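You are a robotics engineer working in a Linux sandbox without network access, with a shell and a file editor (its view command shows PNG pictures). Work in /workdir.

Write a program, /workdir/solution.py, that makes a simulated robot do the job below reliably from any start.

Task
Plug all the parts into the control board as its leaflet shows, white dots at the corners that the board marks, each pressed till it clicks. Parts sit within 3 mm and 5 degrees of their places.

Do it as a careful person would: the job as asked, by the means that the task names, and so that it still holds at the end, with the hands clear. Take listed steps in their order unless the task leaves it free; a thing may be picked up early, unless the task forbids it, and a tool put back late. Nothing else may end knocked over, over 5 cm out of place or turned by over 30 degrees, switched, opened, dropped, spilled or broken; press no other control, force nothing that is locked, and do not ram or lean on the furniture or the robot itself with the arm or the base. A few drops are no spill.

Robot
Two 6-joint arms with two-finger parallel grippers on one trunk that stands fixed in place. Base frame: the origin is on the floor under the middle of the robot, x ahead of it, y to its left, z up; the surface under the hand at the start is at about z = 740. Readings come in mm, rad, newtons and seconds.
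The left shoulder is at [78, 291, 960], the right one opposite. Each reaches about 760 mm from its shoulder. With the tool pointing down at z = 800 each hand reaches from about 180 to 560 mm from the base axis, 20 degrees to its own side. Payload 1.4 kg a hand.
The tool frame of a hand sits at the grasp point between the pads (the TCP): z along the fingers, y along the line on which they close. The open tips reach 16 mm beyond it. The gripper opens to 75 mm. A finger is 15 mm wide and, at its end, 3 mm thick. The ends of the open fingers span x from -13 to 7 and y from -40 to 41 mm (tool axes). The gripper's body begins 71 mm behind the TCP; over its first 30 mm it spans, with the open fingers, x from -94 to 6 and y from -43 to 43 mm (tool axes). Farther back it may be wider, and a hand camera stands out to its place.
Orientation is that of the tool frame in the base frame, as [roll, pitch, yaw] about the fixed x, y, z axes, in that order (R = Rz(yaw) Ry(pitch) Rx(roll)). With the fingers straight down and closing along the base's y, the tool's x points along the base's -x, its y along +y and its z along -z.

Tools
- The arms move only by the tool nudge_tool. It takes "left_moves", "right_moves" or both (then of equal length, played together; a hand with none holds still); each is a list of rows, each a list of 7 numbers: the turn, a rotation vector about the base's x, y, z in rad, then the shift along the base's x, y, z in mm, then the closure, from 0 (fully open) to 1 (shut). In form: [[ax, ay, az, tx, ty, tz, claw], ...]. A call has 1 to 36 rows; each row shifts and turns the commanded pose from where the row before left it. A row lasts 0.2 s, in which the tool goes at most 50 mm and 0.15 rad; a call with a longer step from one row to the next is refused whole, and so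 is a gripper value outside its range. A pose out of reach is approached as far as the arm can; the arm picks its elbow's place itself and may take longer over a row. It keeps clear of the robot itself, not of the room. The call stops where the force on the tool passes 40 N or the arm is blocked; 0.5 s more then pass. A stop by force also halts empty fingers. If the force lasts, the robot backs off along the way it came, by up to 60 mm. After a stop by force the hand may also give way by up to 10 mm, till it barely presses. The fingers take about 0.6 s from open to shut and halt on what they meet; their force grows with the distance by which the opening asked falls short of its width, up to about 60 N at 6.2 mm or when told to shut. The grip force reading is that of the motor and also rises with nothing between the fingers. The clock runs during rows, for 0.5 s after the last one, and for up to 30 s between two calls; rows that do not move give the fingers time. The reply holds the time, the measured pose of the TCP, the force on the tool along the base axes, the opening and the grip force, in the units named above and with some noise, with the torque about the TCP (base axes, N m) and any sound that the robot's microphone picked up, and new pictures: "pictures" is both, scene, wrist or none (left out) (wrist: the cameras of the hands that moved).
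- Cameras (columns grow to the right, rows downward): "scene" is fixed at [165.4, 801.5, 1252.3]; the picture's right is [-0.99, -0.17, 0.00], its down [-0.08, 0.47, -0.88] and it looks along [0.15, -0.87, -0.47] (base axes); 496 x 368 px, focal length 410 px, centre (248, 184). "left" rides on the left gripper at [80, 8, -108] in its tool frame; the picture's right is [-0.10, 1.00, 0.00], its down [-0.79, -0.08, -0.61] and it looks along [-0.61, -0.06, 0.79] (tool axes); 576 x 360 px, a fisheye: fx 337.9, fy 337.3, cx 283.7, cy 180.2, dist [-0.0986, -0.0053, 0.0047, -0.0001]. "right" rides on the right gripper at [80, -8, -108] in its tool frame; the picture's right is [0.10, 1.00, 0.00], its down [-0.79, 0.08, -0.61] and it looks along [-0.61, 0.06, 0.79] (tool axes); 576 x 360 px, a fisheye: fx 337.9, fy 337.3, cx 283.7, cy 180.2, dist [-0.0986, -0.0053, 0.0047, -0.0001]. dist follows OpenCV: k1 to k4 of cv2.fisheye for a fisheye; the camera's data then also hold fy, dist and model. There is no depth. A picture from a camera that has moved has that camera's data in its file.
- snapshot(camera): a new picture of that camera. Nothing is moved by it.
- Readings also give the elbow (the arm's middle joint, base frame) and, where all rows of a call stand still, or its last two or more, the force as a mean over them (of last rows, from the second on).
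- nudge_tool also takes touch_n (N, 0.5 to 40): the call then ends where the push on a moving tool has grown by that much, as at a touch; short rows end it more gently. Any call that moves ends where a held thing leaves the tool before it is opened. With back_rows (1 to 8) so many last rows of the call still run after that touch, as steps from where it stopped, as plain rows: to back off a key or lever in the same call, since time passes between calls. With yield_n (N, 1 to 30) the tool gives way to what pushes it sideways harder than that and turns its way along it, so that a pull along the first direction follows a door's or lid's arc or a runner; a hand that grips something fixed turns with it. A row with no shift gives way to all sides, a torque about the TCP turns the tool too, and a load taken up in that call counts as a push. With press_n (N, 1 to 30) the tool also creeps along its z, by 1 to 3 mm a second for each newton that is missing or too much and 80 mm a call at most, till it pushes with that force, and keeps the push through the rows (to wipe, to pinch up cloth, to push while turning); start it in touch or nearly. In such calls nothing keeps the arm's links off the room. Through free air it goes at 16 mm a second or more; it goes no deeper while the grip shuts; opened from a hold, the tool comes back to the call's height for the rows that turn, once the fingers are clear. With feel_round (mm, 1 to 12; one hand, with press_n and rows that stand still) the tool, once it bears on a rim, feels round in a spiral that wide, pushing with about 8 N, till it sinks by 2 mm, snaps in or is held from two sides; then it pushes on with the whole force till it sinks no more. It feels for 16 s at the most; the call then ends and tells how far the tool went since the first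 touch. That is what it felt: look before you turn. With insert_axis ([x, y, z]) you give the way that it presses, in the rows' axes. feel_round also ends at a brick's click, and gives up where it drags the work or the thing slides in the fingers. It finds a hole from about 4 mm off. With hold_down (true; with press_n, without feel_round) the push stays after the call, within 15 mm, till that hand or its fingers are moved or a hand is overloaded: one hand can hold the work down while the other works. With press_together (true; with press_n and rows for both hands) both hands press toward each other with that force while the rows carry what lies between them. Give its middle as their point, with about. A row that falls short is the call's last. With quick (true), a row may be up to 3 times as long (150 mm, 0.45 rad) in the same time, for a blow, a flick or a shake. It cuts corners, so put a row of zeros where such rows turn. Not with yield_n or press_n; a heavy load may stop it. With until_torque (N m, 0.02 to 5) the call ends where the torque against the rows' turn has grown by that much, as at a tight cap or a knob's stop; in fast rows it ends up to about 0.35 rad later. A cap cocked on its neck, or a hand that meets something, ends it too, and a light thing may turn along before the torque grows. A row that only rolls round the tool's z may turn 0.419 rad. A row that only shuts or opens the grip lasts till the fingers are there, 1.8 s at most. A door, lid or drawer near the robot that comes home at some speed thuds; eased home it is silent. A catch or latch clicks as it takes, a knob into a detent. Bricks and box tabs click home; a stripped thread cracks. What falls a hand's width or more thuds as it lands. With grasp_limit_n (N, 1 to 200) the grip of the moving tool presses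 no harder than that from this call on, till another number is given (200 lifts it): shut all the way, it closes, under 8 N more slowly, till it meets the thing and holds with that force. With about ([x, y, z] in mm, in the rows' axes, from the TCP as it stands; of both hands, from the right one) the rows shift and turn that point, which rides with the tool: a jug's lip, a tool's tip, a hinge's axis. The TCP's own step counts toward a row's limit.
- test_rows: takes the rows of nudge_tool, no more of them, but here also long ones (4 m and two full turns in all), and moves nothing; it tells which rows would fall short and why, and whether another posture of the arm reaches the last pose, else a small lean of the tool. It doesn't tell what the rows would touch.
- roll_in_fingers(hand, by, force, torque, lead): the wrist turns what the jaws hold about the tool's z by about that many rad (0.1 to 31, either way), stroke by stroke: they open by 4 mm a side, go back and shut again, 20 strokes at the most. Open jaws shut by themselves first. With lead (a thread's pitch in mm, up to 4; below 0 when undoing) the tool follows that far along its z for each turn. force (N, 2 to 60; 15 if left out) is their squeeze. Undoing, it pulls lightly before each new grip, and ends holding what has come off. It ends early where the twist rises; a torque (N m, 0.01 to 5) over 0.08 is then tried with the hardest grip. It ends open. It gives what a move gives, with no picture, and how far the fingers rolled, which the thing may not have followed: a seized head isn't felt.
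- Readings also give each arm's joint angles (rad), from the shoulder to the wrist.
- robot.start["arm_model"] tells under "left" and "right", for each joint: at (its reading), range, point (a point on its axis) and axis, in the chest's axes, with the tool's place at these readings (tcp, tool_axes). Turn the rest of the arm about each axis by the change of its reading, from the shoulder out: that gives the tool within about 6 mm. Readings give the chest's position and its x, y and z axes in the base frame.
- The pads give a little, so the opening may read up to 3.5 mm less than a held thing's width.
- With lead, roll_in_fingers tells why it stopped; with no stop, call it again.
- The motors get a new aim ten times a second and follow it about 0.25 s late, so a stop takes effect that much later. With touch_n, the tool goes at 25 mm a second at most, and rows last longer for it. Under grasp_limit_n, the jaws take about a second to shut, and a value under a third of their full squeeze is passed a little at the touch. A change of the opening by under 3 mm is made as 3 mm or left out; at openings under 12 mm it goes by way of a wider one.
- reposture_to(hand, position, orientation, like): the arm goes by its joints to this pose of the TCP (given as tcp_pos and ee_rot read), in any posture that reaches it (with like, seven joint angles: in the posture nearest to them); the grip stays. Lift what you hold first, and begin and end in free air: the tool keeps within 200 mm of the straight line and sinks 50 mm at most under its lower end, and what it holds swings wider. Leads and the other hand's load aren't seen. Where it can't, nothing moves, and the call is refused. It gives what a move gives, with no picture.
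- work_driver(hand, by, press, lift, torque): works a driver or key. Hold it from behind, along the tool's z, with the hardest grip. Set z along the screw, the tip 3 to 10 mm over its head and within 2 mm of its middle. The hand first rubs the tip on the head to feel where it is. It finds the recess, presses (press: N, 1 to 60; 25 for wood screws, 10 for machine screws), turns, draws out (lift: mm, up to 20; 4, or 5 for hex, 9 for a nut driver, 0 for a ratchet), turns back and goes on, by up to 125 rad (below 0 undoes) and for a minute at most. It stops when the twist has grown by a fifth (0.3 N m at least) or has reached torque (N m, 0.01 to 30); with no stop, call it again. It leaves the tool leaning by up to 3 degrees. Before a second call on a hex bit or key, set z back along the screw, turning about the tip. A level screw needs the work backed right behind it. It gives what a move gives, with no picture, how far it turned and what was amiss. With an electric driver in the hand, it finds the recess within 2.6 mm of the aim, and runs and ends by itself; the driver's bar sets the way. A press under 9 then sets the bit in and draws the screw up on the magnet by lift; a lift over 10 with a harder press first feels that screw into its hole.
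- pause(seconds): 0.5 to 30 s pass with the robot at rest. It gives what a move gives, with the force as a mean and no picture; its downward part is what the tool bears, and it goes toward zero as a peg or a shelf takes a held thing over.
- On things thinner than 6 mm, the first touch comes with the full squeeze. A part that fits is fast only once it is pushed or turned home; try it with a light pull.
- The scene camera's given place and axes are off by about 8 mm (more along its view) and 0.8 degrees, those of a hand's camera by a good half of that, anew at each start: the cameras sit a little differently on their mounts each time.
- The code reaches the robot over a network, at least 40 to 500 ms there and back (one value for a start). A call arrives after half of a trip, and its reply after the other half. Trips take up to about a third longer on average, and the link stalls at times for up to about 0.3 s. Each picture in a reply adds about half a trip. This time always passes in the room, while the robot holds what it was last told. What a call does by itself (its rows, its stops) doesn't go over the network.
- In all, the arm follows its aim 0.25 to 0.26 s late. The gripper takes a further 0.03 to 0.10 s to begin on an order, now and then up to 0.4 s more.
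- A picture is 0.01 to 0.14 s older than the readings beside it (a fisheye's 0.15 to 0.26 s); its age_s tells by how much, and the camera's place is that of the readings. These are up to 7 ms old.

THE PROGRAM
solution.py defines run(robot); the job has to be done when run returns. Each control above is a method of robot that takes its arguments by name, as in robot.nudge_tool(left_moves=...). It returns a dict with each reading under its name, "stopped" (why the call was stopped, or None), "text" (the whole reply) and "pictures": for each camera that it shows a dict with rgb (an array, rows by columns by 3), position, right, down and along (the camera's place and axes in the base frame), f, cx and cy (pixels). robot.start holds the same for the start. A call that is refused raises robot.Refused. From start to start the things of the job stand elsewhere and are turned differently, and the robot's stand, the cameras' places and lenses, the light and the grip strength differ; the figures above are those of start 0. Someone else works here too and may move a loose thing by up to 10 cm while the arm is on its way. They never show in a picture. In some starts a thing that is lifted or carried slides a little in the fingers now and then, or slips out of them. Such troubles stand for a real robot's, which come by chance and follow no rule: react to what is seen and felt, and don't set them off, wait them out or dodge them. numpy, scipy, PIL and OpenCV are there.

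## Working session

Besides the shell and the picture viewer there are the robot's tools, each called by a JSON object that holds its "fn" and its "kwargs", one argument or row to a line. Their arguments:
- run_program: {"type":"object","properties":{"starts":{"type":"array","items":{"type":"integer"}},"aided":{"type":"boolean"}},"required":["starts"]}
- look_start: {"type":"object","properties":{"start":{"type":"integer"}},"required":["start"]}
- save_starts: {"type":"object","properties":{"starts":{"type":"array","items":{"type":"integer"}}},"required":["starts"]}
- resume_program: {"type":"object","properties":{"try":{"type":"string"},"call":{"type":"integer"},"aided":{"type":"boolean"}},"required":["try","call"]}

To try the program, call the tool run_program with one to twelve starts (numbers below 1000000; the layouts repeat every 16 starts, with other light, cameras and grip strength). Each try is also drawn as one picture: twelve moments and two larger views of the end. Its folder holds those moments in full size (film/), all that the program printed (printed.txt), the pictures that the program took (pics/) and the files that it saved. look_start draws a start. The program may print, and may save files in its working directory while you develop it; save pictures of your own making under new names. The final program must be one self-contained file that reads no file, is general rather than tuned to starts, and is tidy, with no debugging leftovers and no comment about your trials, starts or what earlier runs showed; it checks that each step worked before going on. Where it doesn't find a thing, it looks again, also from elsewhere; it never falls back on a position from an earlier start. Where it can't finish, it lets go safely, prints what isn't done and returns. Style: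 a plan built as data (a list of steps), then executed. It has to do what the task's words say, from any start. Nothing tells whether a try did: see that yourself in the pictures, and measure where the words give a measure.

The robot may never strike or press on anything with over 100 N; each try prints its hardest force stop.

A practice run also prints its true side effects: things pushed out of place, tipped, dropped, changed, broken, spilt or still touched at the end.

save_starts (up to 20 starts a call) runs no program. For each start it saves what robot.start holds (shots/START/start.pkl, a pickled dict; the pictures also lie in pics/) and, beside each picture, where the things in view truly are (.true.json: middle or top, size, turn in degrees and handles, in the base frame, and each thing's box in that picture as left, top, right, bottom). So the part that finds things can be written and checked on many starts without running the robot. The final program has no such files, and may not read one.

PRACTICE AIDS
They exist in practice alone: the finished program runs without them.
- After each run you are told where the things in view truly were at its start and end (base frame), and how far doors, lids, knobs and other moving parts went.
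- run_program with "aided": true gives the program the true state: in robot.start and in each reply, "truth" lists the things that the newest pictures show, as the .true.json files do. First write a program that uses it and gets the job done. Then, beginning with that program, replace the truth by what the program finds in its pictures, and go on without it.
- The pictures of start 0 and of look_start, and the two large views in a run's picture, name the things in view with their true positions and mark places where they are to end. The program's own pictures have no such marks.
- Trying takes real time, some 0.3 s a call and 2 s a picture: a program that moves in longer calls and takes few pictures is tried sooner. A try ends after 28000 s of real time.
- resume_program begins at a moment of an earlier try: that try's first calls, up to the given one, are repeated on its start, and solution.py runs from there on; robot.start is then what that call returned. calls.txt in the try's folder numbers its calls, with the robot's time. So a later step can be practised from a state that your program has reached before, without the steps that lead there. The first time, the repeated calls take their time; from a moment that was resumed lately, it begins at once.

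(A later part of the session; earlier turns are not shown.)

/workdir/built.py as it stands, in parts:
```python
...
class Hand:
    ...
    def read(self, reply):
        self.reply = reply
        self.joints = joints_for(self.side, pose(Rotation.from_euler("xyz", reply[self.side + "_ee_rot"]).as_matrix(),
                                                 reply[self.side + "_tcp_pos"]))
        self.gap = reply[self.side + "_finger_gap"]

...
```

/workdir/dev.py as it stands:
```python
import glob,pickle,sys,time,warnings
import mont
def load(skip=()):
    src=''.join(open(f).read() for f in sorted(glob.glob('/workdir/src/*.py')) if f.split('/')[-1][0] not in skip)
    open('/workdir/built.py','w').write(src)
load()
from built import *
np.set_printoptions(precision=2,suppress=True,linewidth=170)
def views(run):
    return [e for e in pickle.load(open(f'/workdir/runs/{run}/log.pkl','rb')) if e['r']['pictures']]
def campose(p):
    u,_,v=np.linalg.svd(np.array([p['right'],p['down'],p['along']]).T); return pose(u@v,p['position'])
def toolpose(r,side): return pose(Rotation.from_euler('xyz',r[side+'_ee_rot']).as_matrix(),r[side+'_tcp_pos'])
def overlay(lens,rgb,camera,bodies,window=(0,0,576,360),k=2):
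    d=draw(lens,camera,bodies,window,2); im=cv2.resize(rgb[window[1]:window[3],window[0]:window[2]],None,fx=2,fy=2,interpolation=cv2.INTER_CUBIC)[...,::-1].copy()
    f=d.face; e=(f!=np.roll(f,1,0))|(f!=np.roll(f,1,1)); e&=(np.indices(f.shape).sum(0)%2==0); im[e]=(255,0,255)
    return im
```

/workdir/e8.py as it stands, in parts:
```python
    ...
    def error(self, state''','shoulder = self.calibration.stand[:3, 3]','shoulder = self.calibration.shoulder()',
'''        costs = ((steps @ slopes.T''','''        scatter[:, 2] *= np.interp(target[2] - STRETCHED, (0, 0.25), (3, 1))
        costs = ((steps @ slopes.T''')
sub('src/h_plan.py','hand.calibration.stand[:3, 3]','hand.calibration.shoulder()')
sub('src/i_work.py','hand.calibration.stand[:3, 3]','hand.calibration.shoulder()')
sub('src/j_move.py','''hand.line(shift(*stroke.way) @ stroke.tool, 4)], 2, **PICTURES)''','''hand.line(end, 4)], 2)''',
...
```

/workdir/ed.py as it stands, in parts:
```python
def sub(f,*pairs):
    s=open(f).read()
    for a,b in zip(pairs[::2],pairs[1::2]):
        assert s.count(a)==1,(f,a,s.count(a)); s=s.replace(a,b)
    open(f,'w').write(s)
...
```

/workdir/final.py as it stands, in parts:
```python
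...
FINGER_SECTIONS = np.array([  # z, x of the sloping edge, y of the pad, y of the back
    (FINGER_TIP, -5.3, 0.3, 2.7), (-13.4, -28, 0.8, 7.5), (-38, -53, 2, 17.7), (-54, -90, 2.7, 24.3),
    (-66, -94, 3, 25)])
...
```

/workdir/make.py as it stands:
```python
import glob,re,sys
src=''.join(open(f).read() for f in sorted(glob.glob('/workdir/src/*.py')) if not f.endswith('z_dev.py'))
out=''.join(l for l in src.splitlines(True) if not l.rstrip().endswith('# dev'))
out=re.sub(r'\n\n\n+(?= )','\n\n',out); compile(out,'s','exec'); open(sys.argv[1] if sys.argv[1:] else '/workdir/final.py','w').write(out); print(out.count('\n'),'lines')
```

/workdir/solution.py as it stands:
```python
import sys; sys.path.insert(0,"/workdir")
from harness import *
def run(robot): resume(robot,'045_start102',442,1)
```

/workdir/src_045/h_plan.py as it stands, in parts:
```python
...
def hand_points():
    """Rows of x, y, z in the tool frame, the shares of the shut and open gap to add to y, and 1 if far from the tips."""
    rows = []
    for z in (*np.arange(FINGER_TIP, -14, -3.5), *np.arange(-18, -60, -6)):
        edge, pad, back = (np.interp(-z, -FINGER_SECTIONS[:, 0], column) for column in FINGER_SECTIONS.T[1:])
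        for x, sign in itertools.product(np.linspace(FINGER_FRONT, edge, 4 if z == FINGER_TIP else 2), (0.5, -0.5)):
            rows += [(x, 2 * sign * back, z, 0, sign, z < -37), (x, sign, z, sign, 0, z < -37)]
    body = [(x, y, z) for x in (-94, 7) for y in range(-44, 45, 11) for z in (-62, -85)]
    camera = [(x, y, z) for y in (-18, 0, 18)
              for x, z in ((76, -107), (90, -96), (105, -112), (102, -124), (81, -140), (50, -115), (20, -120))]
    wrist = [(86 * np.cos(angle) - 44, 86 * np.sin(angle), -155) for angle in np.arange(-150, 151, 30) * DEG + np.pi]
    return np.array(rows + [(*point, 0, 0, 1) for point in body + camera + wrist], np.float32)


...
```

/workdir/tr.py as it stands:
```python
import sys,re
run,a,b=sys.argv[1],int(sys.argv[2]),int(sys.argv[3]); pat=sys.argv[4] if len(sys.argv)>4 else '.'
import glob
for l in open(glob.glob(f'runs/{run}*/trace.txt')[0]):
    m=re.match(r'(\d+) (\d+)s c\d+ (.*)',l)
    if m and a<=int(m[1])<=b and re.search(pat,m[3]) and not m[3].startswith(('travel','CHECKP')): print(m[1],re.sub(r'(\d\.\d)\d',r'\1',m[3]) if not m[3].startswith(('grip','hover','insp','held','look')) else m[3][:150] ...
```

```bash
cd /workdir; python3 tr.py 046_start102 0 999 '^(?!miss|look)' | cut -c1-170; cut -c1-250 synth1.log | tail -30
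```

```text
444 inspect orange fuse 0.46 0.81 [4.35 15.16] True
444 PLAN orange fuse right False 8.7 z 5.0 5.0 0 [14.4 -1.2 15.0] [-197.5 -240.5 -3.5]
445 hover 0.37 0.69 [-0.01 0.00 -1.87 2.26 -1.98 0.03]
446 down [1.0 -0.4 -1.7]
447 down [-0.5 0.0 -0.5]
448 closed 18.4 30.0
448 BODY
448 held True 0.65 0.69 [0.11 -0.07 0.11 0.57 0.33 -0.01]
449 lifted 35.0 34.7 -0.6
450 grip 2 [0.54 0.70 0.71 0.65] [364.00 332.00 282.00 283.00 364.00] 0.00 [-7.50 -1.80 0.50 -0.20 0.60 0.20]
451 put [-7.7 -1.5 0.1 -0.8 -0.7 4.3]
455 inspect orange fuse 0.58 0.84 [3.97 1.10] True
455 PLAN orange fuse left True 3.8 y -39.9 50.0 0 [13.4 0.0 26.2] [-130.4 3.9 4.4]
457 hover 0.27 0.82 [-0.00 0.00 -0.08 0.04 0.00 -0.01]
458 down [2.6 1.5 -1.6]
459 down [2.6 1.1 -1.5]
460 down [1.5 -0.1 -1.1]
461 down [1.0 0.0 -0.7]
462 closed 28.1 29.0
462 held True 0.75 0.73 [-0.20 0.38 -0.39 0.23 0.20 -0.03]
463 lifted 35.0 34.3 -2.2
464 grip 0 [0.80 0.81 0.78 0.80] [395.00 388.00 378.00 380.00 395.00] 0.00 [-0.00 -0.50 -0.00 0.10 0.00 -0.00]
464 boardfit 0.7
465 above [0 0] [-0.0 0.1 -0.0 -1.0 -0.0 11.4]
466 entered [-0.0 -0.2 0.1 1.1 -0.6 7.4]
467 leaned [-0.1 0.1 -0.1 -0.1 -0.7 6.5]
469 pressed 14 7.1 False [1.2 -0.2 8.9]
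471 STOPPED stopped in row 4 (left hand): the arm was blocked; the commanded pose is now the measured one
471 pressed 21 8.8 True [-1.4 0.7 3.2]
472 after [-0.9 0.7 -0.5 0.1 -2.1 0.4]
474 DONE plug the orange fuse into 40 A
4 OK [472.  83. 745.] 31 57s  
5 OK [514.  82. 750.] 31 27s  
6 OK [405. -21. 750.] 34 212s  dri!(3)
7 OK [514.  26. 747.] 30 36s  rake-red rake-red
8 OK [560. -71. 743.] 30 40s  rake-pro rake-rec gre!(3)
9 OK [408.  83. 750.] 33 185s  
10 OK [412.  81. 748.] 36 202s  
11 OK [ 470. -122.  747.] 32 62s  
12 OK [568. -67. 751.] 30 41s  rake-gre
13 OK [519.  80. 751.] 28 79s  rake-gre
14 OK [459.  68. 747.] 32 81s  
15 OK [509.  26. 749.] 35 49s  rake-gre
16 OK [469. -16. 752.] 32 86s  
17 OK [413.  75. 744.] 37 257s  
18 OK [518. -74. 752.] 27 50s  gre!(3)
19 OK [567. -22. 749.] 39 39s  rake-gre gre(4) rake-gre rake-red rake-red rake-red rake-red red(5) rake-rec rake-rel rake-rel
20 OK [471. -69. 749.] 30 106s  
21 OK [458.  37. 748.] 34 158s  
22 OK [410. -72. 751.] 35 429s  
23 OK [465.  21. 749.] 33 187s  
24 OK [460. -71. 747.] 31 138s  
25 OK [ 413. -129.  748.] 32 256s  
26 OK [420. -14. 751.] 36 311s  
27 OK [419.  26. 750.] 34 257s  
28 OK [514.  78. 749.] 30 53s  
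29 OK [ 464. -121.  748.] 30 114s  
30 OK [461. -71. 747.] 29 173s  gre(3)
```

```bash
cd /workdir; sed -n 110,400p src/e_find.py
```

```text
        return self.shot.lens.project(carry(inverse(self.camera), points)).astype(np.float32)

    def sample(self, points):
        """Tone, oddness, clearness and known depth where the points appear."""
        size = self.shot.lens.size
        pixels = self.pixels(points)
        low = np.clip(pixels.min((0, 1)).astype(int) - 1, 0, size - 2)
        high = np.clip(pixels.max((0, 1)).astype(int) + 2, low + 2, size)
        layers = self.layers[low[1]:high[1], low[0]:high[0]].astype(np.float32)
        seen, rest = (cv2.remap(np.ascontiguousarray(part), pixels - low.astype(np.float32), None, cv2.INTER_LINEAR)
                      for part in (layers[..., :3], layers[..., 3:]))
        return seen, *cv2.split(rest)

    def worth(self, place):
        """How much this view can tell about a part at the place."""
        _, _, clear, depth = self.sample(place + 14 * DIRECTIONS[None, ::8])
        distance = np.linalg.norm(place - self.camera[:3, 3])
        return (clear * (depth > distance - 40)).mean() ** 3 * (200 / distance) ** 2


def evidence(kind, seen, odd, clear):
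    """How much better than the known bodies each material of a part, in shade to lit, explains each pixel."""
    colours = tone(lit(*np.meshgrid(kind.materials, SLOPES, indexing="ij"))).reshape(-1, 3)
    return np.stack([(odd - oddness(seen - colour)) * clear for colour in colours])


class Patch:
    """The evidence for a part round a place, as a camera turned to it would see it."""

    HALF = 45

    def __init__(self, kind, view, place):
        self.kind, self.eye = kind, view.camera[:3, 3]
        self.distance = np.linalg.norm(place - self.eye)
        along = (place - self.eye) / self.distance
        right = np.cross(view.camera[:3, 1], along)
        right /= np.linalg.norm(right)
        axes = np.stack([right, np.cross(along, right), along], 1)
        self.inward = inverse(pose(axes, self.eye))
        ticks = np.arange(-self.HALF, self.HALF + 1)
        seen, odd, clear, depth = view.sample(place + np.stack(np.meshgrid(ticks, ticks), -1) @ axes[:, :2].T)
        layers = np.array([cv2.resize(layer, None, fx=2, fy=2)
                           for layer in (*evidence(kind, seen, odd, clear), clear, depth)])
        self.evidence, self.clear, self.depth = layers[:-2].ravel(), layers[-2].ravel(), layers[-1].ravel()

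    def rate(self, frames):
        """For a stack of poses: the evidence over the part's outline, and the area in view, in square mm."""
        kind, width = self.kind, 4 * self.HALF + 2
        views = (self.inward @ frames).astype(np.float32)
        x, y, z = np.moveaxis(views[:, :3, :3] @ kind.points.T + views[:, :3, 3:], 1, 0)
        zoom = np.float32(2 * self.distance) / z
        column, row = (np.clip(k * zoom + width // 2, 0, width - 1).astype(np.int32) for k in (x, y))
        cells = row * width + column
        toward = np.einsum("nij,ni->nj", frames[:, :3, :3], self.eye - kind.centre(frames))
        toward = (toward / np.linalg.norm(toward, axis=1, keepdims=True)).astype(np.float32)
        areas = np.maximum(toward @ kind.normals.T, 0) * kind.areas * kind.open_to[(toward @ DIRECTIONS.T).argmax(1)]
        areas *= (z < self.depth[cells] + 2) * zoom * zoom / 4
        upward = frames[:, 2, :3].astype(np.float32) @ kind.normals.T
        layer = kind.spot_material * len(SLOPES) + (upward > 0.28) + (upward > 0.78)
        return (self.evidence[layer * width * width + cells] * areas).sum(1), (self.clear[cells] * areas).sum(1)


Match = namedtuple("Match", "score quality frame")


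class Matcher:
    """Rates poses of one kind of part near one place, by the views that show the place best."""

    def __init__(self, kind, views, place, count=3):
        self.kind = kind
        worths = np.array([view.worth(place) for view in views])
        best = [k for k in np.argsort(-worths)[:count] if worths[k] > 0.15 * worths.max() > 0.005]
        self.views, self.best = [views[k] for k in best], worths.max()
        self.patches = [Patch(kind, view, place) for view in self.views]
        self.weights = np.sqrt(worths[best]) / np.sqrt(worths[best]).sum()
        self.random = np.random.default_rng(0)

    def rate(self, frames):
        rates = sum(weight * np.array(patch.rate(frames)) for weight, patch in zip(self.weights, self.patches))
        return rates[0], rates[0] / (rates[1] + 20)

    def improve(self, frame, spread, rounds=5, count=70):
        """Closes in on the best pose within about so many degrees round and mm along each axis."""
        spread = np.array(spread) * np.repeat([DEG, 1], 3)
        for _ in range(rounds):
            twists = self.random.normal(size=(count, 6)) * spread
            centred = frame @ shift(*self.kind.middle)
            frames = np.tile(centred, (count, 1, 1))
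            frames[:, :3, :3] = Rotation.from_rotvec(twists[:, :3]).as_matrix() @ centred[:3, :3]
            frames[:, :3, 3] += twists[:, 3:]
            elite = twists[np.argsort(-self.rate(frames @ shift(*-self.kind.middle))[0])[:count // 7]]
            frame = moved(centred, elite.mean(0)) @ shift(*-self.kind.middle)
            spread = 0.5 * spread + 0.55 * elite.std(0)
        return Match(*np.ravel(self.rate(frame[None])), frame)

    def slide(self, frame, ways):
        """The best pose that a part reaches by a mix of the twists, each taken up to once in either sense."""
        for spread in (1, 0.4):
            twists = self.random.uniform(-spread, spread, (300, len(ways))) @ ways
            frames = np.array([moved(frame @ shift(*self.kind.middle), twist) for twist in twists]) @ shift(*-self.kind.middle)
            frame = frames[self.rate(frames)[0].argmax()]
        return frame

    def glance(self, x, y):
        """The best score near (x, y) of the part resting on any of its faces, and the poses that come close."""
        grounds = [shift(x, y, ground_height(x, y))]
        ring = np.array([(1, 0), (-1, 0), (0, 1), (0, -1)])
        heights = ground_height(*((x, y) + 17 * ring).T)
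        if np.ptp(heights) > 0:
            fall = heights @ ring / np.linalg.norm(heights @ ring)
            grounds.append(shift(x, y, heights.min() + 4) @ pose(turn(np.r_[fall[1], -fall[0], 0] * 22 * DEG))
                           @ shift(*4 * fall))
        frames = np.concatenate([ground @ self.kind.rests for ground in grounds])
        tries = np.array([shift(*step) @ frames for step in ((0, 0), (5, 0), (-5, 0), (0, 5), (0, -5))])
        scores = np.array([self.rate(row)[0] for row in tries])
        return scores.max(), [tries[scores[:, k].argmax(), k] for k in np.argsort(-scores.max(0))[:10]]

    def explore(self, starts):
        kind = self.kind
        rough = distinct(kind, [self.improve(frame, (1, 1, 7, 2.5, 2.5, 0.5), 2, 35) for frame in starts])
        return distinct(kind, [self.improve(match.frame, (7, 7, 4, 1.5, 1.5, 1.5)) for match in rough[:3]])

    def decide(self, matches, bodies, known=None):
        """The pose whose drawing fits best, among the matches and the other ways up of the best one.

        Where the views hardly tell them apart, one like the known pose wins.
        """
        kind = self.kind
        centred = matches[0].frame @ shift(*kind.middle)
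        rivals = [self.improve(centred @ pose(way) @ shift(*-kind.middle), (6, 6, 4, 1.5, 1.5, 1.5), 3, 42)
                  for way in Rotation.create_group("O").as_matrix()]
        rivals = distinct(kind, matches + rivals)
        frames = [match.frame for k, match in enumerate(rivals[:14])
                  if k < 2 or match.score > 0.6 * rivals[0].score and (k < 5 or usual(match.frame))]
        frames += [] if known is None else [known]
        for keep, rounds in ((3, 2), (1, 4)):
            frames = [refine(kind, frame, self.views, bodies, doubt(8, 3), rounds) for frame in frames]
            flaws = blemishes(kind, frames, self.views, bodies) - [
                12 * usual(frame) + 15 * (known is not None and mismatch(kind, frame, known)[1] < 30) for frame in frames]
            frames = [frames[k] for k in np.argsort(flaws)[:keep] if flaws[k] < flaws.min() + 70]
        return Match(*np.ravel(self.rate(frames[0][None])), frames[0])


def usual(frame):
    """Loose parts mostly stand or lie on their backs."""
    return max(frame[2, 0], frame[2, 2]) > 0.75


def distinct(kind, matches):
    matches = sorted(matches, key=lambda match: -match.score)
    return [match for k, match in enumerate(matches)
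            if all(mismatch(kind, match.frame, better.frame)[1] > 25 for better in matches[:k])]


def skewed(kind, frame, degrees, axis=(0, 0, 1)):
    """A part's pose turned about an axis through its middle."""
    return moved(frame @ shift(*kind.middle), np.r_[np.multiply(axis, degrees * DEG), 0, 0, 0]) @ shift(*-kind.middle)


def mismatch(kind, a, b):
    """Distance and angle between two poses of a part, not counting turns that leave it looking the same."""
    between, angles = b[:3, :3].T @ a[:3, :3], np.array(kind.turns) * DEG
    trace = ((between[0, 0] + between[1, 1]) * np.cos(angles) + (between[0, 1] - between[1, 0]) * np.sin(angles)).max()
    return np.linalg.norm(kind.centre(a) - kind.centre(b)), np.arccos(min((trace + between[2, 2] - 1) / 2, 1)) / DEG


def likely_places(views):
    """The places on the bench where something of a part's size stands out."""
    x, y = np.mgrid[-216:204:4, -324:332:4]
    floor = np.stack([x, y, ground_height(x, y) + 9], -1)
    heat, total = 0, 0.05
    for view in views:
        _, odd, clear, depth = view.sample(floor)
        distance = np.linalg.norm(floor - view.camera[:3, 3], axis=-1)
        weight = clear * (depth > distance - 30) * np.where(depth < 2000, 1, 0.3) * (200 / distance) ** 3
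        heat, total = heat + odd * weight, total + weight
    heat = blur(np.float32(heat / total), 1.7)
    heat -= cv2.morphologyEx(heat, cv2.MORPH_OPEN, np.ones((13, 13)))
    clutter = (x > 190) | (x < -208) | (y < -312) | (y > np.where(x < 105, 316, 326)) | (x > 172) & (np.abs(y) < 180)
    heat[clutter] = 0
    peaks = (heat == cv2.dilate(heat, np.ones((7, 7)))) & (heat > 0.13)
    places = floor[peaks].astype(float)
    for place, peak in list(zip(places, heat[peaks])) * 3:
        weight = (heat - peak / 2).clip(0, peak / 4) * (np.hypot(x - place[0], y - place[1]) < 19)
        place[:] = np.tensordot(weight, floor) / weight.sum()
    return places


def find_parts(kinds, views, bodies, taken):
    """A match for each of the kinds, which may repeat, or None where nothing fits away from the taken places."""
    different = list(dict.fromkeys(kinds))
    places = [place for place in likely_places(views) if max(view.worth(place) for view in views) > 0.05
              and all(np.linalg.norm((place - other)[:2]) > 14 for other in taken)]
    glances = [[Matcher(kind, views, place, 2).glance(*place[:2]) for place in places] for kind in different]
    scores = np.array([[glance[0] * 1.15 + 70 for glance in row] + [0] * len(kinds) for row in glances])
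    rows, found = [different.index(kind) for kind in kinds], {}
    while True:
        pairs = list(zip(rows, linear_sum_assignment(scores[rows], maximize=True)[1]))
        chosen = [pair for pair in pairs if scores[pair] > 0]
        fresh = [pair for pair in chosen if pair not in found]
        for row, column in fresh:
            found[row, column] = Matcher(different[row], views, places[column]).explore(glances[row][column][1])
            scores[row, column] = found[row, column][0].score - 20
        centres = {pair: different[pair[0]].centre(found[pair][0].frame) for pair in chosen}
        doubles = [a for a, b in itertools.combinations(sorted(chosen, key=scores.item), 2)
                   if np.linalg.norm(centres[a] - centres[b]) < 13]
        if doubles and not fresh:
            scores[doubles[0]] = -1
        elif not fresh:
            return [Matcher(kind, views, centres[pair]).decide(found[pair], bodies) if pair in chosen else None
                    for kind, pair in zip(kinds, pairs)]


def window_round(view, points):
    pixels, size = view.pixels(points), view.shot.lens.size
    low = np.clip(pixels.min(0).astype(int) - 9, 0, size - 20)
    return *low, *np.clip(pixels.max(0).astype(int) + 10, low + 20, size)


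def refine(kind, frame, views, bodies, spread, rounds=5):
    """Moves a part's pose till its edges fit the views. spread is the pose's, about the part's middle."""
    guess = centred = frame @ shift(*kind.middle)
    prior = np.linalg.inv(spread)
    for _ in range(rounds):
        information, gradient = prior, prior @ twist_between(centred, guess)
        for view in views:
            window = window_round(view, carry(frame, kind.corners))
            scale = 2 if max(np.subtract(window[2:], window[:2])) < 90 else 1
            more = pull(view.shot, view.camera, bodies + [(kind.shape, frame)], [len(bodies)], centred[:3, 3],
                        window, scale, 0.6 * scale, 12 * scale)
            information, gradient = information + more[0][0], gradient + more[1][0]
        centred = moved(centred, 1.3 * np.linalg.solve(information, gradient))
        frame = centred @ shift(*-kind.middle)
    return frame


def agreement(kind, frame, view, bodies):
    """How well the edges in a view bear out a part's pose, from 0 to 1."""
    return pull(view.shot, view.camera, bodies + [(kind.shape, frame)], [len(bodies)], frame[:3, 3],
                window_round(view, carry(frame, kind.corners)), 2, 1.2, 24)[2]


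def missing_dot(drawing, body, image, clear):
    """From 0 to 1, how plainly the picture lacks the white dot that the drawing shows on a body."""
    dot = ((drawing.body == body) & (drawing.material == MATERIALS.index("white")))[drawing.face] & (clear > 0.99)
    if dot.sum() < 40:
        return 0.0
    near, between, far = (cv2.dilate(np.uint8(dot), np.ones((size, size))) > 0 for size in (3, 7, 11))
    shown, seen = (np.percentile(white[near], 80) - np.median(white[far & ~between])
                   for white in tone(np.min([blur(nominal_colours(drawing)[drawing.face], 2), image], -1)))
    return np.interp(shown, (0.15, 0.35), (0, 1)) * np.interp(seen, (0.03, 0.15), (1, 0))


def blemishes(kind, frames, views, bodies):
    """For rival poses of a part, the area in square mm that the views leave unexplained; a missing dot adds to it."""
    points = np.concatenate([carry(frame, kind.corners) for frame in frames])
    areas = np.zeros(len(frames))
    for view in views:
        window = window_round(view, points)
        zoom = np.linalg.norm(points.mean(0) - view.camera[:3, 3]) / view.shot.lens.focus[0] / 2
        for k, frame in enumerate(frames):
            drawing = draw(view.shot.lens, view.camera, bodies + [(kind.shape, frame)], window, 2)
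            image, model, _ = paint(view.shot, drawing, window, 2, 1.0, 40)
            odd, clear = oddness(tone(image) - tone(model), 0.2, 0.16, 0.16), view.shot.patch(window, 2)[1]
            areas[k] += ((odd * clear).sum() * zoom ** 2 + 50 * missing_dot(drawing, len(bodies), image, clear)) / len(views)
    return areas


def settled(kind, frame, camera, before):
    """One view leaves a part's distance open: moves it along the line of sight to the height it likely has."""
    centre = kind.centre(frame)
    if mismatch(kind, frame, before)[1] < 25 and laid_flat(kind, before) is None:
        drop = centre[2] - kind.centre(before)[2]
    else:
        drop = carry(frame, kind.corners)[:, 2].min() - ground_height(*centre[:2])
    sight = centre - camera[:3, 3]
    return shift(*-sight / sight[2] * drop) @ frame if abs(drop) < 7 else frame


def laid_flat(kind, frame, leeway=1):
    """The pose near this one in which the part rests on a face on level ground, or None if there is none."""
    rest = max(RESTS.values(), key=lambda rest: rest[2, :3] @ frame[2, :3])
    turned = frame[:3, :3] @ rest[:3, :3].T
    x, y, _ = kind.centre(frame)
    flat = kind.resting(spin("z", np.arctan2(turned[1, 0] - turned[0, 1], turned[0, 0] + turned[1, 1]) / DEG) @ rest,
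                        x, y, ground_height(x, y))
    distance, angle = mismatch(kind, flat, frame)
    return flat if distance < 3 * leeway and angle < 12 * leeway else None
```

```bash
cd /workdir; pkill -f synth.py; python3 dev.py; python3 make.py; cp final.py solution.py; cp final.py final_047.py; wc -l solution.py; grep -n "#" solution.py | cut -c1-140; grep -nE "trace\(|keep\(|checkpoint|resumed|open\(|pickle|truth|import |print\(" solution.py; python3 -m pyflakes solution.py 2>&1 | head; awk 'length>130' solution.py | wc -l; python3 -c "import solution; print(len(solution.PLAN))"
```

```text
2441 lines
2441 solution.py
21:# ---------------------------------------------------------------- poses
70:# ---------------------------------------------------------------- shapes
115:# ---------------------------------------------------------------- the bench
164:# Where a part sits on the board, and how far above that it first touches.
170:# ---------------------------------------------------------------- the parts
171:# A part's frame has its origin under the middle of its plug, and the bench's axes once it is plugged in.
214:# Each part and its socket, in the leaflet's order.
221:# ---------------------------------------------------------------- drawing what a camera should see
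330:# ---------------------------------------------------------------- comparing a picture with a drawing
509:# ---------------------------------------------------------------- finding parts
906:# ---------------------------------------------------------------- the arm's joints
913:STRETCHED = 0.7  # An arm whose elbow is straighter than this may sway for a while after a long move.
971:# ---------------------------------------------------------------- the hand's shape
974:FINGER_SECTIONS = np.array([  # z, x of the sloping edge, y of the pad, y of the back
1036:# ---------------------------------------------------------------- where the hand truly is
1123:# ---------------------------------------------------------------- moving a hand
1135:    TERMS = np.array([  # mean and spread, in degrees, of: offset, sag under load, friction, friction under load
1353:# ---------------------------------------------------------------- what the hand must keep clear of
1447:# ---------------------------------------------------------------- ways to hold a part
1506:# ---------------------------------------------------------------- planning the way of one part
1659:# ---------------------------------------------------------------- raking in a part that lies too far out
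1702:# ---------------------------------------------------------------- getting about and looking
1997:# ---------------------------------------------------------------- moving the parts
2058:        # One finger has passed over the thin blades, so the fuse is held by its body.
2411:# ---------------------------------------------------------------- the plan
6:import contextlib
7:import functools
8:import itertools
9:from collections import namedtuple
11:import cv2
12:import numpy as np
13:from scipy.ndimage import map_coordinates
14:from scipy.optimize import least_squares, linear_sum_assignment
15:from scipy.spatial import ConvexHull
16:from scipy.spatial.transform import Rotation
2431:            print(f"{step.title}: {trouble}")
2441:    print("Not done: " + "; ".join(step.title for step in left) if left else "All parts have clicked home.")
python3.13: No module named pyflakes
0
19
```

```bash
cd /workdir; python3 - <<'E'
import ast,re,collections
src=open('solution.py').read(); t=ast.parse(src)
names=[]
for n in ast.walk(t):
    if isinstance(n,(ast.FunctionDef,ast.ClassDef)): names.append(n.name)
for n in t.body:
    if isinstance(n,ast.Assign):
        for x in ast.walk(n):
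            if isinstance(x,ast.Name) and isinstance(x.ctx,ast.Store): names.append(x.id)
for n in set(names):
    if len(re.findall(r'\b'+n+r'\b',src))<2: print('unused',n)
# unused locals
for f in ast.walk(t):
    if isinstance(f,ast.FunctionDef):
        st=[x.id for x in ast.walk(f) if isinstance(x,ast.Name) and isinstance(x.ctx,ast.Store)]+[a.arg for a in f.args.args]
        ld={x.id for x in ast.walk(f) if isinstance(x,ast.Name) and isinstance(x.ctx,ast.Load)}
        u=[s for s in set(st) if s not in ld and s not in('_','self')]
        if u: print(f.name,u)
E
tail -50 solution.py
```

```text
unused run
hand_points ['pad']
liking ['yaws']

        def easy():
            return (part.frame is None or part.centre()[0] < 60
                    or Route(part, shop.hands, Terrain(shop.obstacles(part) + future)).picks()[0].min() < AWKWARD)

        plan = planner(shop, SEATS[LEAFLET[turn_number][1]], future)
        persist(lambda: move(shop, part, plan), easy, 9)


def clear_hands(shop):
    """Sets down whatever is still held and parks both hands."""
    for hand in shop.hands:
        if hand.load:
            recover(shop, hand)
        hand.closure = 0.0
        if shop.terrain and not hand.parked:
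            shop.park(hand, rest=3)


# ---------------------------------------------------------------- the plan

Step = namedtuple("Step", "title action arguments", defaults=[()])
PLAN = [
    Step("find where the hands' cameras sit", Workshop.prepare),
    Step("find the board and the parts", Workshop.survey),
    Step("bring forward the parts that lie behind the board", fetch_far_parts),
    *[Step(f"plug the {name} into {label}", plug, (name, label)) for name, label in LEAFLET],
    Step("see that every part sits in its socket", review, (LEAFLET,)),
]
LAST_STEP = Step("take the hands clear", clear_hands)


def attempt(shop, step):
    """Carries out a step, up to three times if it meets trouble, and tells whether it worked."""
    for _ in range(3):
        try:
            step.action(shop, *step.arguments)
            return True
        except Exception as trouble:
            print(f"{step.title}: {trouble}")
    return False


def run(robot):
    shop, left = Workshop(robot), list(PLAN)
    while left and attempt(shop, left[0]):
        left.pop(0)
    if not attempt(shop, LAST_STEP):
        left.append(LAST_STEP)
    print("Not done: " + "; ".join(step.title for step in left) if left else "All parts have clicked home.")
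```

```bash
cd /workdir; python3 - <<'E'
from ed import *
sub('src/e_find.py',
'''    trace = ((between[0, 0] + between[1, 1]) * np.cos(angles) + (between[0, 1] - between[1, 0]) * np.sin(angles)).max()
''','''    level = ((between[0, 0] + between[1, 1]) * np.cos(angles) + (between[0, 1] - between[1, 0]) * np.sin(angles)).max()
''','min((trace + between[2, 2] - 1)','min((level + between[2, 2] - 1)',
'for keep, rounds in ((3, 2), (1, 4)):','for count, rounds in ((3, 2), (1, 4)):','np.argsort(flaws)[:keep]','np.argsort(flaws)[:count]')
sub('src/h_plan.py','''edge, pad, back = (np.interp(-z, -FINGER_SECTIONS[:, 0], column) for column in FINGER_SECTIONS.T[1:])''',
'''edge, back = (np.interp(-z, -FINGER_SECTIONS[:, 0], FINGER_SECTIONS[:, column]) for column in (1, 3))''')
E
python3 dev.py; python3 make.py; python3 -c "
import final, final_047 as o, numpy as np
print(np.array_equal(final.HAND,o.HAND))"; diff final.py final_047.py; cp final.py solution.py; cp final.py final_047.py; free -m
```

```text
2441 lines
True
751c751
<         for count, rounds in ((3, 2), (1, 4)):
---
>         for keep, rounds in ((3, 2), (1, 4)):
755c755
<             frames = [frames[k] for k in np.argsort(flaws)[:count] if flaws[k] < flaws.min() + 70]
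---
>             frames = [frames[k] for k in np.argsort(flaws)[:keep] if flaws[k] < flaws.min() + 70]
778,779c778,779
<     level = ((between[0, 0] + between[1, 1]) * np.cos(angles) + (between[0, 1] - between[1, 0]) * np.sin(angles)).max()
<     return np.linalg.norm(kind.centre(a) - kind.centre(b)), np.arccos(min((level + between[2, 2] - 1) / 2, 1)) / DEG
---
>     trace = ((between[0, 0] + between[1, 1]) * np.cos(angles) + (between[0, 1] - between[1, 0]) * np.sin(angles)).max()
>     return np.linalg.norm(kind.centre(a) - kind.centre(b)), np.arccos(min((trace + between[2, 2] - 1) / 2, 1)) / DEG
1376c1376
<         edge, back = (np.interp(-z, -FINGER_SECTIONS[:, 0], FINGER_SECTIONS[:, column]) for column in (1, 3))
---
>         edge, pad, back = (np.interp(-z, -FINGER_SECTIONS[:, 0], column) for column in FINGER_SECTIONS.T[1:])
               total        used        free      shared  buff/cache   available
Mem:            3984         437        3343          13         468        3547
Swap:              0           0           0
```

{"fn": "run_program", "kwargs": {
  "starts": [96,97,98,99,100,101]
}}

```text
start 96: the program ran to its end; ended at 2093 s after 563 calls; force stops 0; side effects: none; picture: runs/047_start96/film.png
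truly, at the start (base frame, mm): processor module middle [542.0, -42.0, 758.0], turned -153.0 degrees; regulator module middle [432.0, 302.0, 757.0], turned 69.0 degrees; receiver module middle [552.0, 13.0, 758.0], turned 73.0 degrees; motor driver middle [213.0, 316.0, 751.0], turned -63.0 degrees; motor driver middle [529.0, 158.0, 756.0], turned 105.0 degrees; plug-in relay middle [539.0, 91.0, 756.0], turned -37.0 degrees; plug-in relay middle [562.0, 185.0, 756.0], turned 86.0 degrees; green blade fuse middle [401.0, -216.0, 752.0], turned 18.0 degrees; orange blade fuse middle [520.0, -98.0, 752.0], turned -84.0 degrees; red blade fuse middle [484.0, -124.0, 752.0], turned 82.0 degrees; two-way terminal block middle [354.0, -209.0, 755.0], turned 10.0 degrees; two-way terminal block middle [510.0, -253.0, 755.0], turned 164.0 degrees; three-way terminal block middle [288.0, -9.0, 755.0], turned -9.0 degrees; four-way terminal block middle [553.0, -90.0, 755.0], turned -54.0 degrees; speed knob middle [225.0, 193.0, 752.0], turned -56.0 degrees; folded club t-shirt middle [380.0, -418.0, 771.0], turned -89.0 degrees
truly, at the end (base frame, mm): processor module middle [371.0, -6.0, 775.0], turned -90.0 degrees; regulator module middle [419.0, -26.0, 775.0], turned -89.0 degrees; receiver module middle [419.0, -60.0, 776.0], turned -90.0 degrees; motor driver middle [419.0, 46.0, 777.0], turned -90.0 degrees; motor driver middle [419.0, 10.0, 777.0], turned -89.0 degrees; plug-in relay middle [419.0, 118.0, 781.0], turned 90.0 degrees; plug-in relay middle [419.0, 82.0, 781.0], turned -90.0 degrees; green blade fuse middle [371.0, 118.0, 780.0], turned -91.0 degrees; orange blade fuse middle [371.0, 80.0, 780.0], turned 90.0 degrees; red blade fuse middle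 [371.0, 42.0, 781.0], turned -90.0 degrees; two-way terminal block middle [464.0, 76.0, 777.0], turned -91.0 degrees; two-way terminal block middle [464.0, 118.0, 777.0], turned -91.0 degrees; three-way terminal block middle [464.0, 22.0, 777.0], turned -90.0 degrees; four-way terminal block middle [464.0, -40.0, 777.0], turned -90.0 degrees; speed knob middle [371.0, -58.0, 786.0], turned 16.0 degrees; folded club t-shirt middle [380.0, -418.0, 771.0], turned -89.0 degrees
All parts have clicked home.

start 97: the program ran to its end; ended at 1926 s after 552 calls; force stops 0; side effects: none; picture: runs/047_start97/film.png
truly, at the start (base frame, mm): processor module middle [325.0, 148.0, 758.0], turned -148.0 degrees; regulator module middle [412.0, 246.0, 757.0], turned 29.0 degrees; receiver module middle [649.0, 345.0, 750.0], turned 173.0 degrees; motor driver middle [513.0, 365.0, 756.0], turned 13.0 degrees; motor driver middle [344.0, 63.0, 756.0], turned -57.0 degrees; plug-in relay middle [402.0, 305.0, 756.0], turned -70.0 degrees; plug-in relay middle [590.0, 103.0, 756.0], turned 101.0 degrees; green blade fuse middle [304.0, -174.0, 752.0], turned -46.0 degrees; orange blade fuse middle [294.0, 77.0, 752.0], turned -26.0 degrees; red blade fuse middle [356.0, -42.0, 752.0], turned 51.0 degrees; two-way terminal block middle [610.0, -214.0, 755.0], turned -38.0 degrees; two-way terminal block middle [344.0, -127.0, 755.0], turned 78.0 degrees; three-way terminal block middle [551.0, -195.0, 755.0], turned -52.0 degrees; four-way terminal block middle [571.0, 24.0, 755.0], turned -69.0 degrees; speed knob middle [538.0, 303.0, 756.0], turned -39.0 degrees; dusting brush middle [340.0, 565.0, 783.0], turned -90.0 degrees
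truly, at the end (base frame, mm): processor module middle [420.0, 44.0, 775.0], turned -90.0 degrees; regulator module middle [469.0, 24.0, 775.0], turned -89.0 degrees; receiver module middle [469.0, -10.0, 776.0], turned -90.0 degrees; motor driver middle [468.0, 60.0, 777.0], turned -90.0 degrees; motor driver middle [468.0, 96.0, 777.0], turned -89.0 degrees; plug-in relay middle [468.0, 168.0, 781.0], turned 90.0 degrees; plug-in relay middle [468.0, 132.0, 781.0], turned 90.0 degrees; green blade fuse middle [420.0, 168.0, 780.0], turned 90.0 degrees; orange blade fuse middle [420.0, 130.0, 780.0], turned 91.0 degrees; red blade fuse middle [420.0, 92.0, 781.0], turned -90.0 degrees; two-way terminal block middle [513.0, 127.0, 777.0], turned -91.0 degrees; two-way terminal block middle [513.0, 169.0, 777.0], turned -90.0 degrees; three-way terminal block middle [513.0, 73.0, 777.0], turned -90.0 degrees; four-way terminal block middle [513.0, 11.0, 777.0], turned -91.0 degrees; speed knob middle [421.0, -8.0, 786.0], turned -50.0 degrees; flux jar middle [345.0, 465.0, 765.0], turned -90.0 degrees
All parts have clicked home.

start 98: the program ran to its end; ended at 2141 s after 574 calls; force stops 0; side effects: none; picture: runs/047_start98/film.png
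truly, at the start (base frame, mm): processor module middle [597.0, 254.0, 749.0], turned -103.0 degrees; regulator module middle [360.0, 219.0, 757.0], turned -177.0 degrees; receiver module middle [290.0, 100.0, 758.0], turned -33.0 degrees; motor driver middle [540.0, 258.0, 756.0], turned 52.0 degrees; motor driver middle [554.0, 126.0, 756.0], turned -60.0 degrees; plug-in relay middle [226.0, 272.0, 752.0], turned 173.0 degrees; plug-in relay middle [530.0, 24.0, 756.0], turned 55.0 degrees; green blade fuse middle [526.0, -77.0, 752.0], turned -122.0 degrees; orange blade fuse middle [239.0, -173.0, 752.0], turned -79.0 degrees; red blade fuse middle [239.0, -87.0, 752.0], turned -176.0 degrees; two-way terminal block middle [341.0, -237.0, 755.0], turned 124.0 degrees; two-way terminal block middle [496.0, -266.0, 755.0], turned 154.0 degrees; three-way terminal block middle [395.0, -250.0, 755.0], turned 46.0 degrees; four-way terminal block middle [440.0, -219.0, 755.0], turned 2.0 degrees; speed knob middle [261.0, 8.0, 756.0], turned 149.0 degrees; control board middle [415.0, -20.0, 768.0], turned -90.0 degrees
truly, at the end (base frame, mm): processor module middle [371.0, -56.0, 775.0], turned -90.0 degrees; regulator module middle [419.0, -76.0, 775.0], turned -91.0 degrees; receiver module middle [419.0, -110.0, 776.0], turned -90.0 degrees; motor driver middle [419.0, -40.0, 777.0], turned -90.0 degrees; motor driver middle [419.0, -4.0, 777.0], turned -90.0 degrees; plug-in relay middle [419.0, 32.0, 781.0], turned -90.0 degrees; plug-in relay middle [419.0, 68.0, 781.0], turned 91.0 degrees; green blade fuse middle [371.0, 68.0, 780.0], turned 90.0 degrees; orange blade fuse middle [371.0, 30.0, 780.0], turned -90.0 degrees; red blade fuse middle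 [370.0, -8.0, 780.0], turned -90.0 degrees; two-way terminal block middle [464.0, 26.0, 777.0], turned -90.0 degrees; two-way terminal block middle [464.0, 68.0, 777.0], turned -91.0 degrees; three-way terminal block middle [464.0, -28.0, 777.0], turned -90.0 degrees; four-way terminal block middle [464.0, -90.0, 777.0], turned -90.0 degrees; speed knob middle [371.0, -108.0, 786.0], turned 37.0 degrees; dusting brush middle [290.0, 465.0, 783.0], turned -90.0 degrees
All parts have clicked home.

start 99: the program ran to its end; ended at 1841 s after 555 calls; force stops 0; side effects: none; picture: runs/047_start99/film.png
truly, at the start (base frame, mm): processor module middle [631.0, -54.0, 758.0], turned -20.0 degrees; regulator module middle [392.0, -37.0, 757.0], turned 165.0 degrees; receiver module middle [657.0, -8.0, 758.0], turned -45.0 degrees; motor driver middle [323.0, 111.0, 751.0], turned -80.0 degrees; motor driver middle [593.0, -263.0, 756.0], turned 142.0 degrees; plug-in relay middle [664.0, 94.0, 756.0], turned -159.0 degrees; plug-in relay middle [353.0, -115.0, 756.0], turned -25.0 degrees; green blade fuse middle [658.0, -105.0, 752.0], turned 109.0 degrees; orange blade fuse middle [387.0, -324.0, 752.0], turned -136.0 degrees; red blade fuse middle [480.0, -339.0, 752.0], turned 52.0 degrees; two-way terminal block middle [607.0, -300.0, 755.0], turned 97.0 degrees; two-way terminal block middle [359.0, -254.0, 755.0], turned 1.0 degrees; three-way terminal block middle [344.0, -402.0, 755.0], turned -68.0 degrees; four-way terminal block middle [646.0, -267.0, 755.0], turned -83.0 degrees; speed knob middle [528.0, 27.0, 756.0], turned 119.0 degrees; dusting brush middle [390.0, 365.0, 783.0], turned -90.0 degrees
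truly, at the end (base frame, mm): processor module middle [471.0, -156.0, 775.0], turned -91.0 degrees; regulator module middle [519.0, -176.0, 775.0], turned -90.0 degrees; receiver module middle [519.0, -210.0, 776.0], turned -90.0 degrees; motor driver middle [519.0, -140.0, 777.0], turned -88.0 degrees; motor driver middle [519.0, -104.0, 777.0], turned -89.0 degrees; plug-in relay middle [519.0, -68.0, 781.0], turned 90.0 degrees; plug-in relay middle [519.0, -32.0, 781.0], turned 90.0 degrees; green blade fuse middle [471.0, -32.0, 780.0], turned 90.0 degrees; orange blade fuse middle [471.0, -70.0, 780.0], turned 89.0 degrees; red blade fuse middle [471.0, -108.0, 780.0], turned 90.0 degrees; two-way terminal block middle [563.0, -74.0, 777.0], turned -91.0 degrees; two-way terminal block middle [563.0, -32.0, 777.0], turned -90.0 degrees; three-way terminal block middle [563.0, -128.0, 777.0], turned -91.0 degrees; four-way terminal block middle [563.0, -190.0, 777.0], turned -91.0 degrees; speed knob middle [471.0, -208.0, 786.0], turned 174.0 degrees; dusting brush middle [390.0, 365.0, 783.0], turned -90.0 degrees
All parts have clicked home.

start 100: the program ran to its end; ended at 1915 s after 533 calls; force stops 0; side effects: none; picture: runs/047_start100/film.png
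truly, at the start (base frame, mm): processor module middle [488.0, 362.0, 758.0], turned -150.0 degrees; regulator module middle [341.0, 196.0, 757.0], turned 40.0 degrees; receiver module middle [291.0, 303.0, 758.0], turned -116.0 degrees; motor driver middle [269.0, 167.0, 748.0], turned -41.0 degrees; motor driver middle [323.0, 344.0, 756.0], turned 5.0 degrees; plug-in relay middle [432.0, 279.0, 756.0], turned 115.0 degrees; plug-in relay middle [419.0, 386.0, 754.0], turned 167.0 degrees; green blade fuse middle [399.0, -204.0, 752.0], turned -63.0 degrees; orange blade fuse middle [568.0, -206.0, 752.0], turned -90.0 degrees; red blade fuse middle [465.0, -133.0, 752.0], turned 132.0 degrees; two-way terminal block middle [576.0, 230.0, 755.0], turned -107.0 degrees; two-way terminal block middle [586.0, 136.0, 755.0], turned -36.0 degrees; three-way terminal block middle [321.0, 126.0, 755.0], turned 16.0 degrees; four-way terminal block middle [598.0, -9.0, 755.0], turned -78.0 degrees; speed knob middle [520.0, 283.0, 756.0], turned 63.0 degrees; folded club t-shirt middle [430.0, -368.0, 771.0], turned -89.0 degrees
truly, at the end (base frame, mm): processor module middle [421.0, 44.0, 775.0], turned -90.0 degrees; regulator module middle [469.0, 24.0, 775.0], turned -90.0 degrees; receiver module middle [469.0, -10.0, 776.0], turned -90.0 degrees; motor driver middle [469.0, 60.0, 777.0], turned -90.0 degrees; motor driver middle [469.0, 96.0, 777.0], turned -89.0 degrees; plug-in relay middle [469.0, 132.0, 781.0], turned 89.0 degrees; plug-in relay middle [469.0, 168.0, 781.0], turned 88.0 degrees; green blade fuse middle [420.0, 168.0, 780.0], turned -91.0 degrees; orange blade fuse middle [421.0, 130.0, 780.0], turned -90.0 degrees; red blade fuse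 middle [421.0, 92.0, 781.0], turned -90.0 degrees; two-way terminal block middle [513.0, 168.0, 777.0], turned -91.0 degrees; two-way terminal block middle [513.0, 126.0, 777.0], turned -91.0 degrees; three-way terminal block middle [513.0, 72.0, 777.0], turned -91.0 degrees; four-way terminal block middle [513.0, 10.0, 777.0], turned -91.0 degrees; speed knob middle [421.0, -8.0, 786.0], turned -168.0 degrees; folded club t-shirt middle [430.0, -368.0, 771.0], turned -89.0 degrees
All parts have clicked home.

start 101: the program ran to its end; ended at 2068 s after 551 calls; force stops 0; side effects: none; picture: runs/047_start101/film.png
truly, at the start (base frame, mm): processor module middle [514.0, 83.0, 758.0], turned 104.0 degrees; regulator module middle [418.0, 86.0, 757.0], turned -126.0 degrees; receiver module middle [250.0, 187.0, 758.0], turned 109.0 degrees; motor driver middle [363.0, 146.0, 756.0], turned -22.0 degrees; motor driver middle [297.0, 3.0, 756.0], turned -99.0 degrees; plug-in relay middle [549.0, 226.0, 756.0], turned 89.0 degrees; plug-in relay middle [266.0, -77.0, 756.0], turned 140.0 degrees; green blade fuse middle [238.0, -116.0, 752.0], turned 13.0 degrees; orange blade fuse middle [451.0, -208.0, 752.0], turned -106.0 degrees; red blade fuse middle [267.0, 69.0, 752.0], turned -78.0 degrees; two-way terminal block middle [407.0, -281.0, 755.0], turned -57.0 degrees; two-way terminal block middle [547.0, -256.0, 755.0], turned -16.0 degrees; three-way terminal block middle [354.0, -314.0, 755.0], turned -74.0 degrees; four-way terminal block middle [506.0, -312.0, 755.0], turned -48.0 degrees; speed knob middle [439.0, 223.0, 756.0], turned -22.0 degrees; dusting brush middle [290.0, 415.0, 783.0], turned -90.0 degrees
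truly, at the end (base frame, mm): processor module middle [371.0, -106.0, 775.0], turned -90.0 degrees; regulator module middle [419.0, -126.0, 775.0], turned -90.0 degrees; receiver module middle [419.0, -160.0, 776.0], turned -90.0 degrees; motor driver middle [419.0, -54.0, 777.0], turned -90.0 degrees; motor driver middle [419.0, -90.0, 777.0], turned -90.0 degrees; plug-in relay middle [419.0, -18.0, 781.0], turned -90.0 degrees; plug-in relay middle [419.0, 18.0, 781.0], turned 90.0 degrees; green blade fuse middle [371.0, 18.0, 780.0], turned -90.0 degrees; orange blade fuse middle [371.0, -20.0, 780.0], turned 90.0 degrees; red blade fuse middle [371.0, -58.0, 780.0], turned 90.0 degrees; two-way terminal block middle [464.0, 18.0, 777.0], turned -91.0 degrees; two-way terminal block middle [464.0, -24.0, 777.0], turned -91.0 degrees; three-way terminal block middle [464.0, -78.0, 777.0], turned -91.0 degrees; four-way terminal block middle [464.0, -140.0, 777.0], turned -90.0 degrees; speed knob middle [371.0, -158.0, 786.0], turned 125.0 degrees; dusting brush middle [290.0, 415.0, 783.0], turned -90.0 degrees
All parts have clicked home.
```

```bash
cd /workdir; ls runs/047_start96; head -5 runs/047_start96/calls.txt | cut -c1-200; for r in runs/047_*; do echo $r $(grep -ciE "thud|pop" $r/calls.txt) $(grep -ci snap $r/calls.txt); done
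```

```text
calls.txt
film
film.png
pics
printed.txt
solution.py
1 5.5 s nudge_tool
2 8.2 s nudge_tool
3 13.7 s nudge_tool
4 16.5 s nudge_tool
5 21.8 s nudge_tool
runs/047_start100 0 0
runs/047_start101 0 0
runs/047_start96 0 0
runs/047_start97 0 0
runs/047_start98 0 0
runs/047_start99 0 0
```

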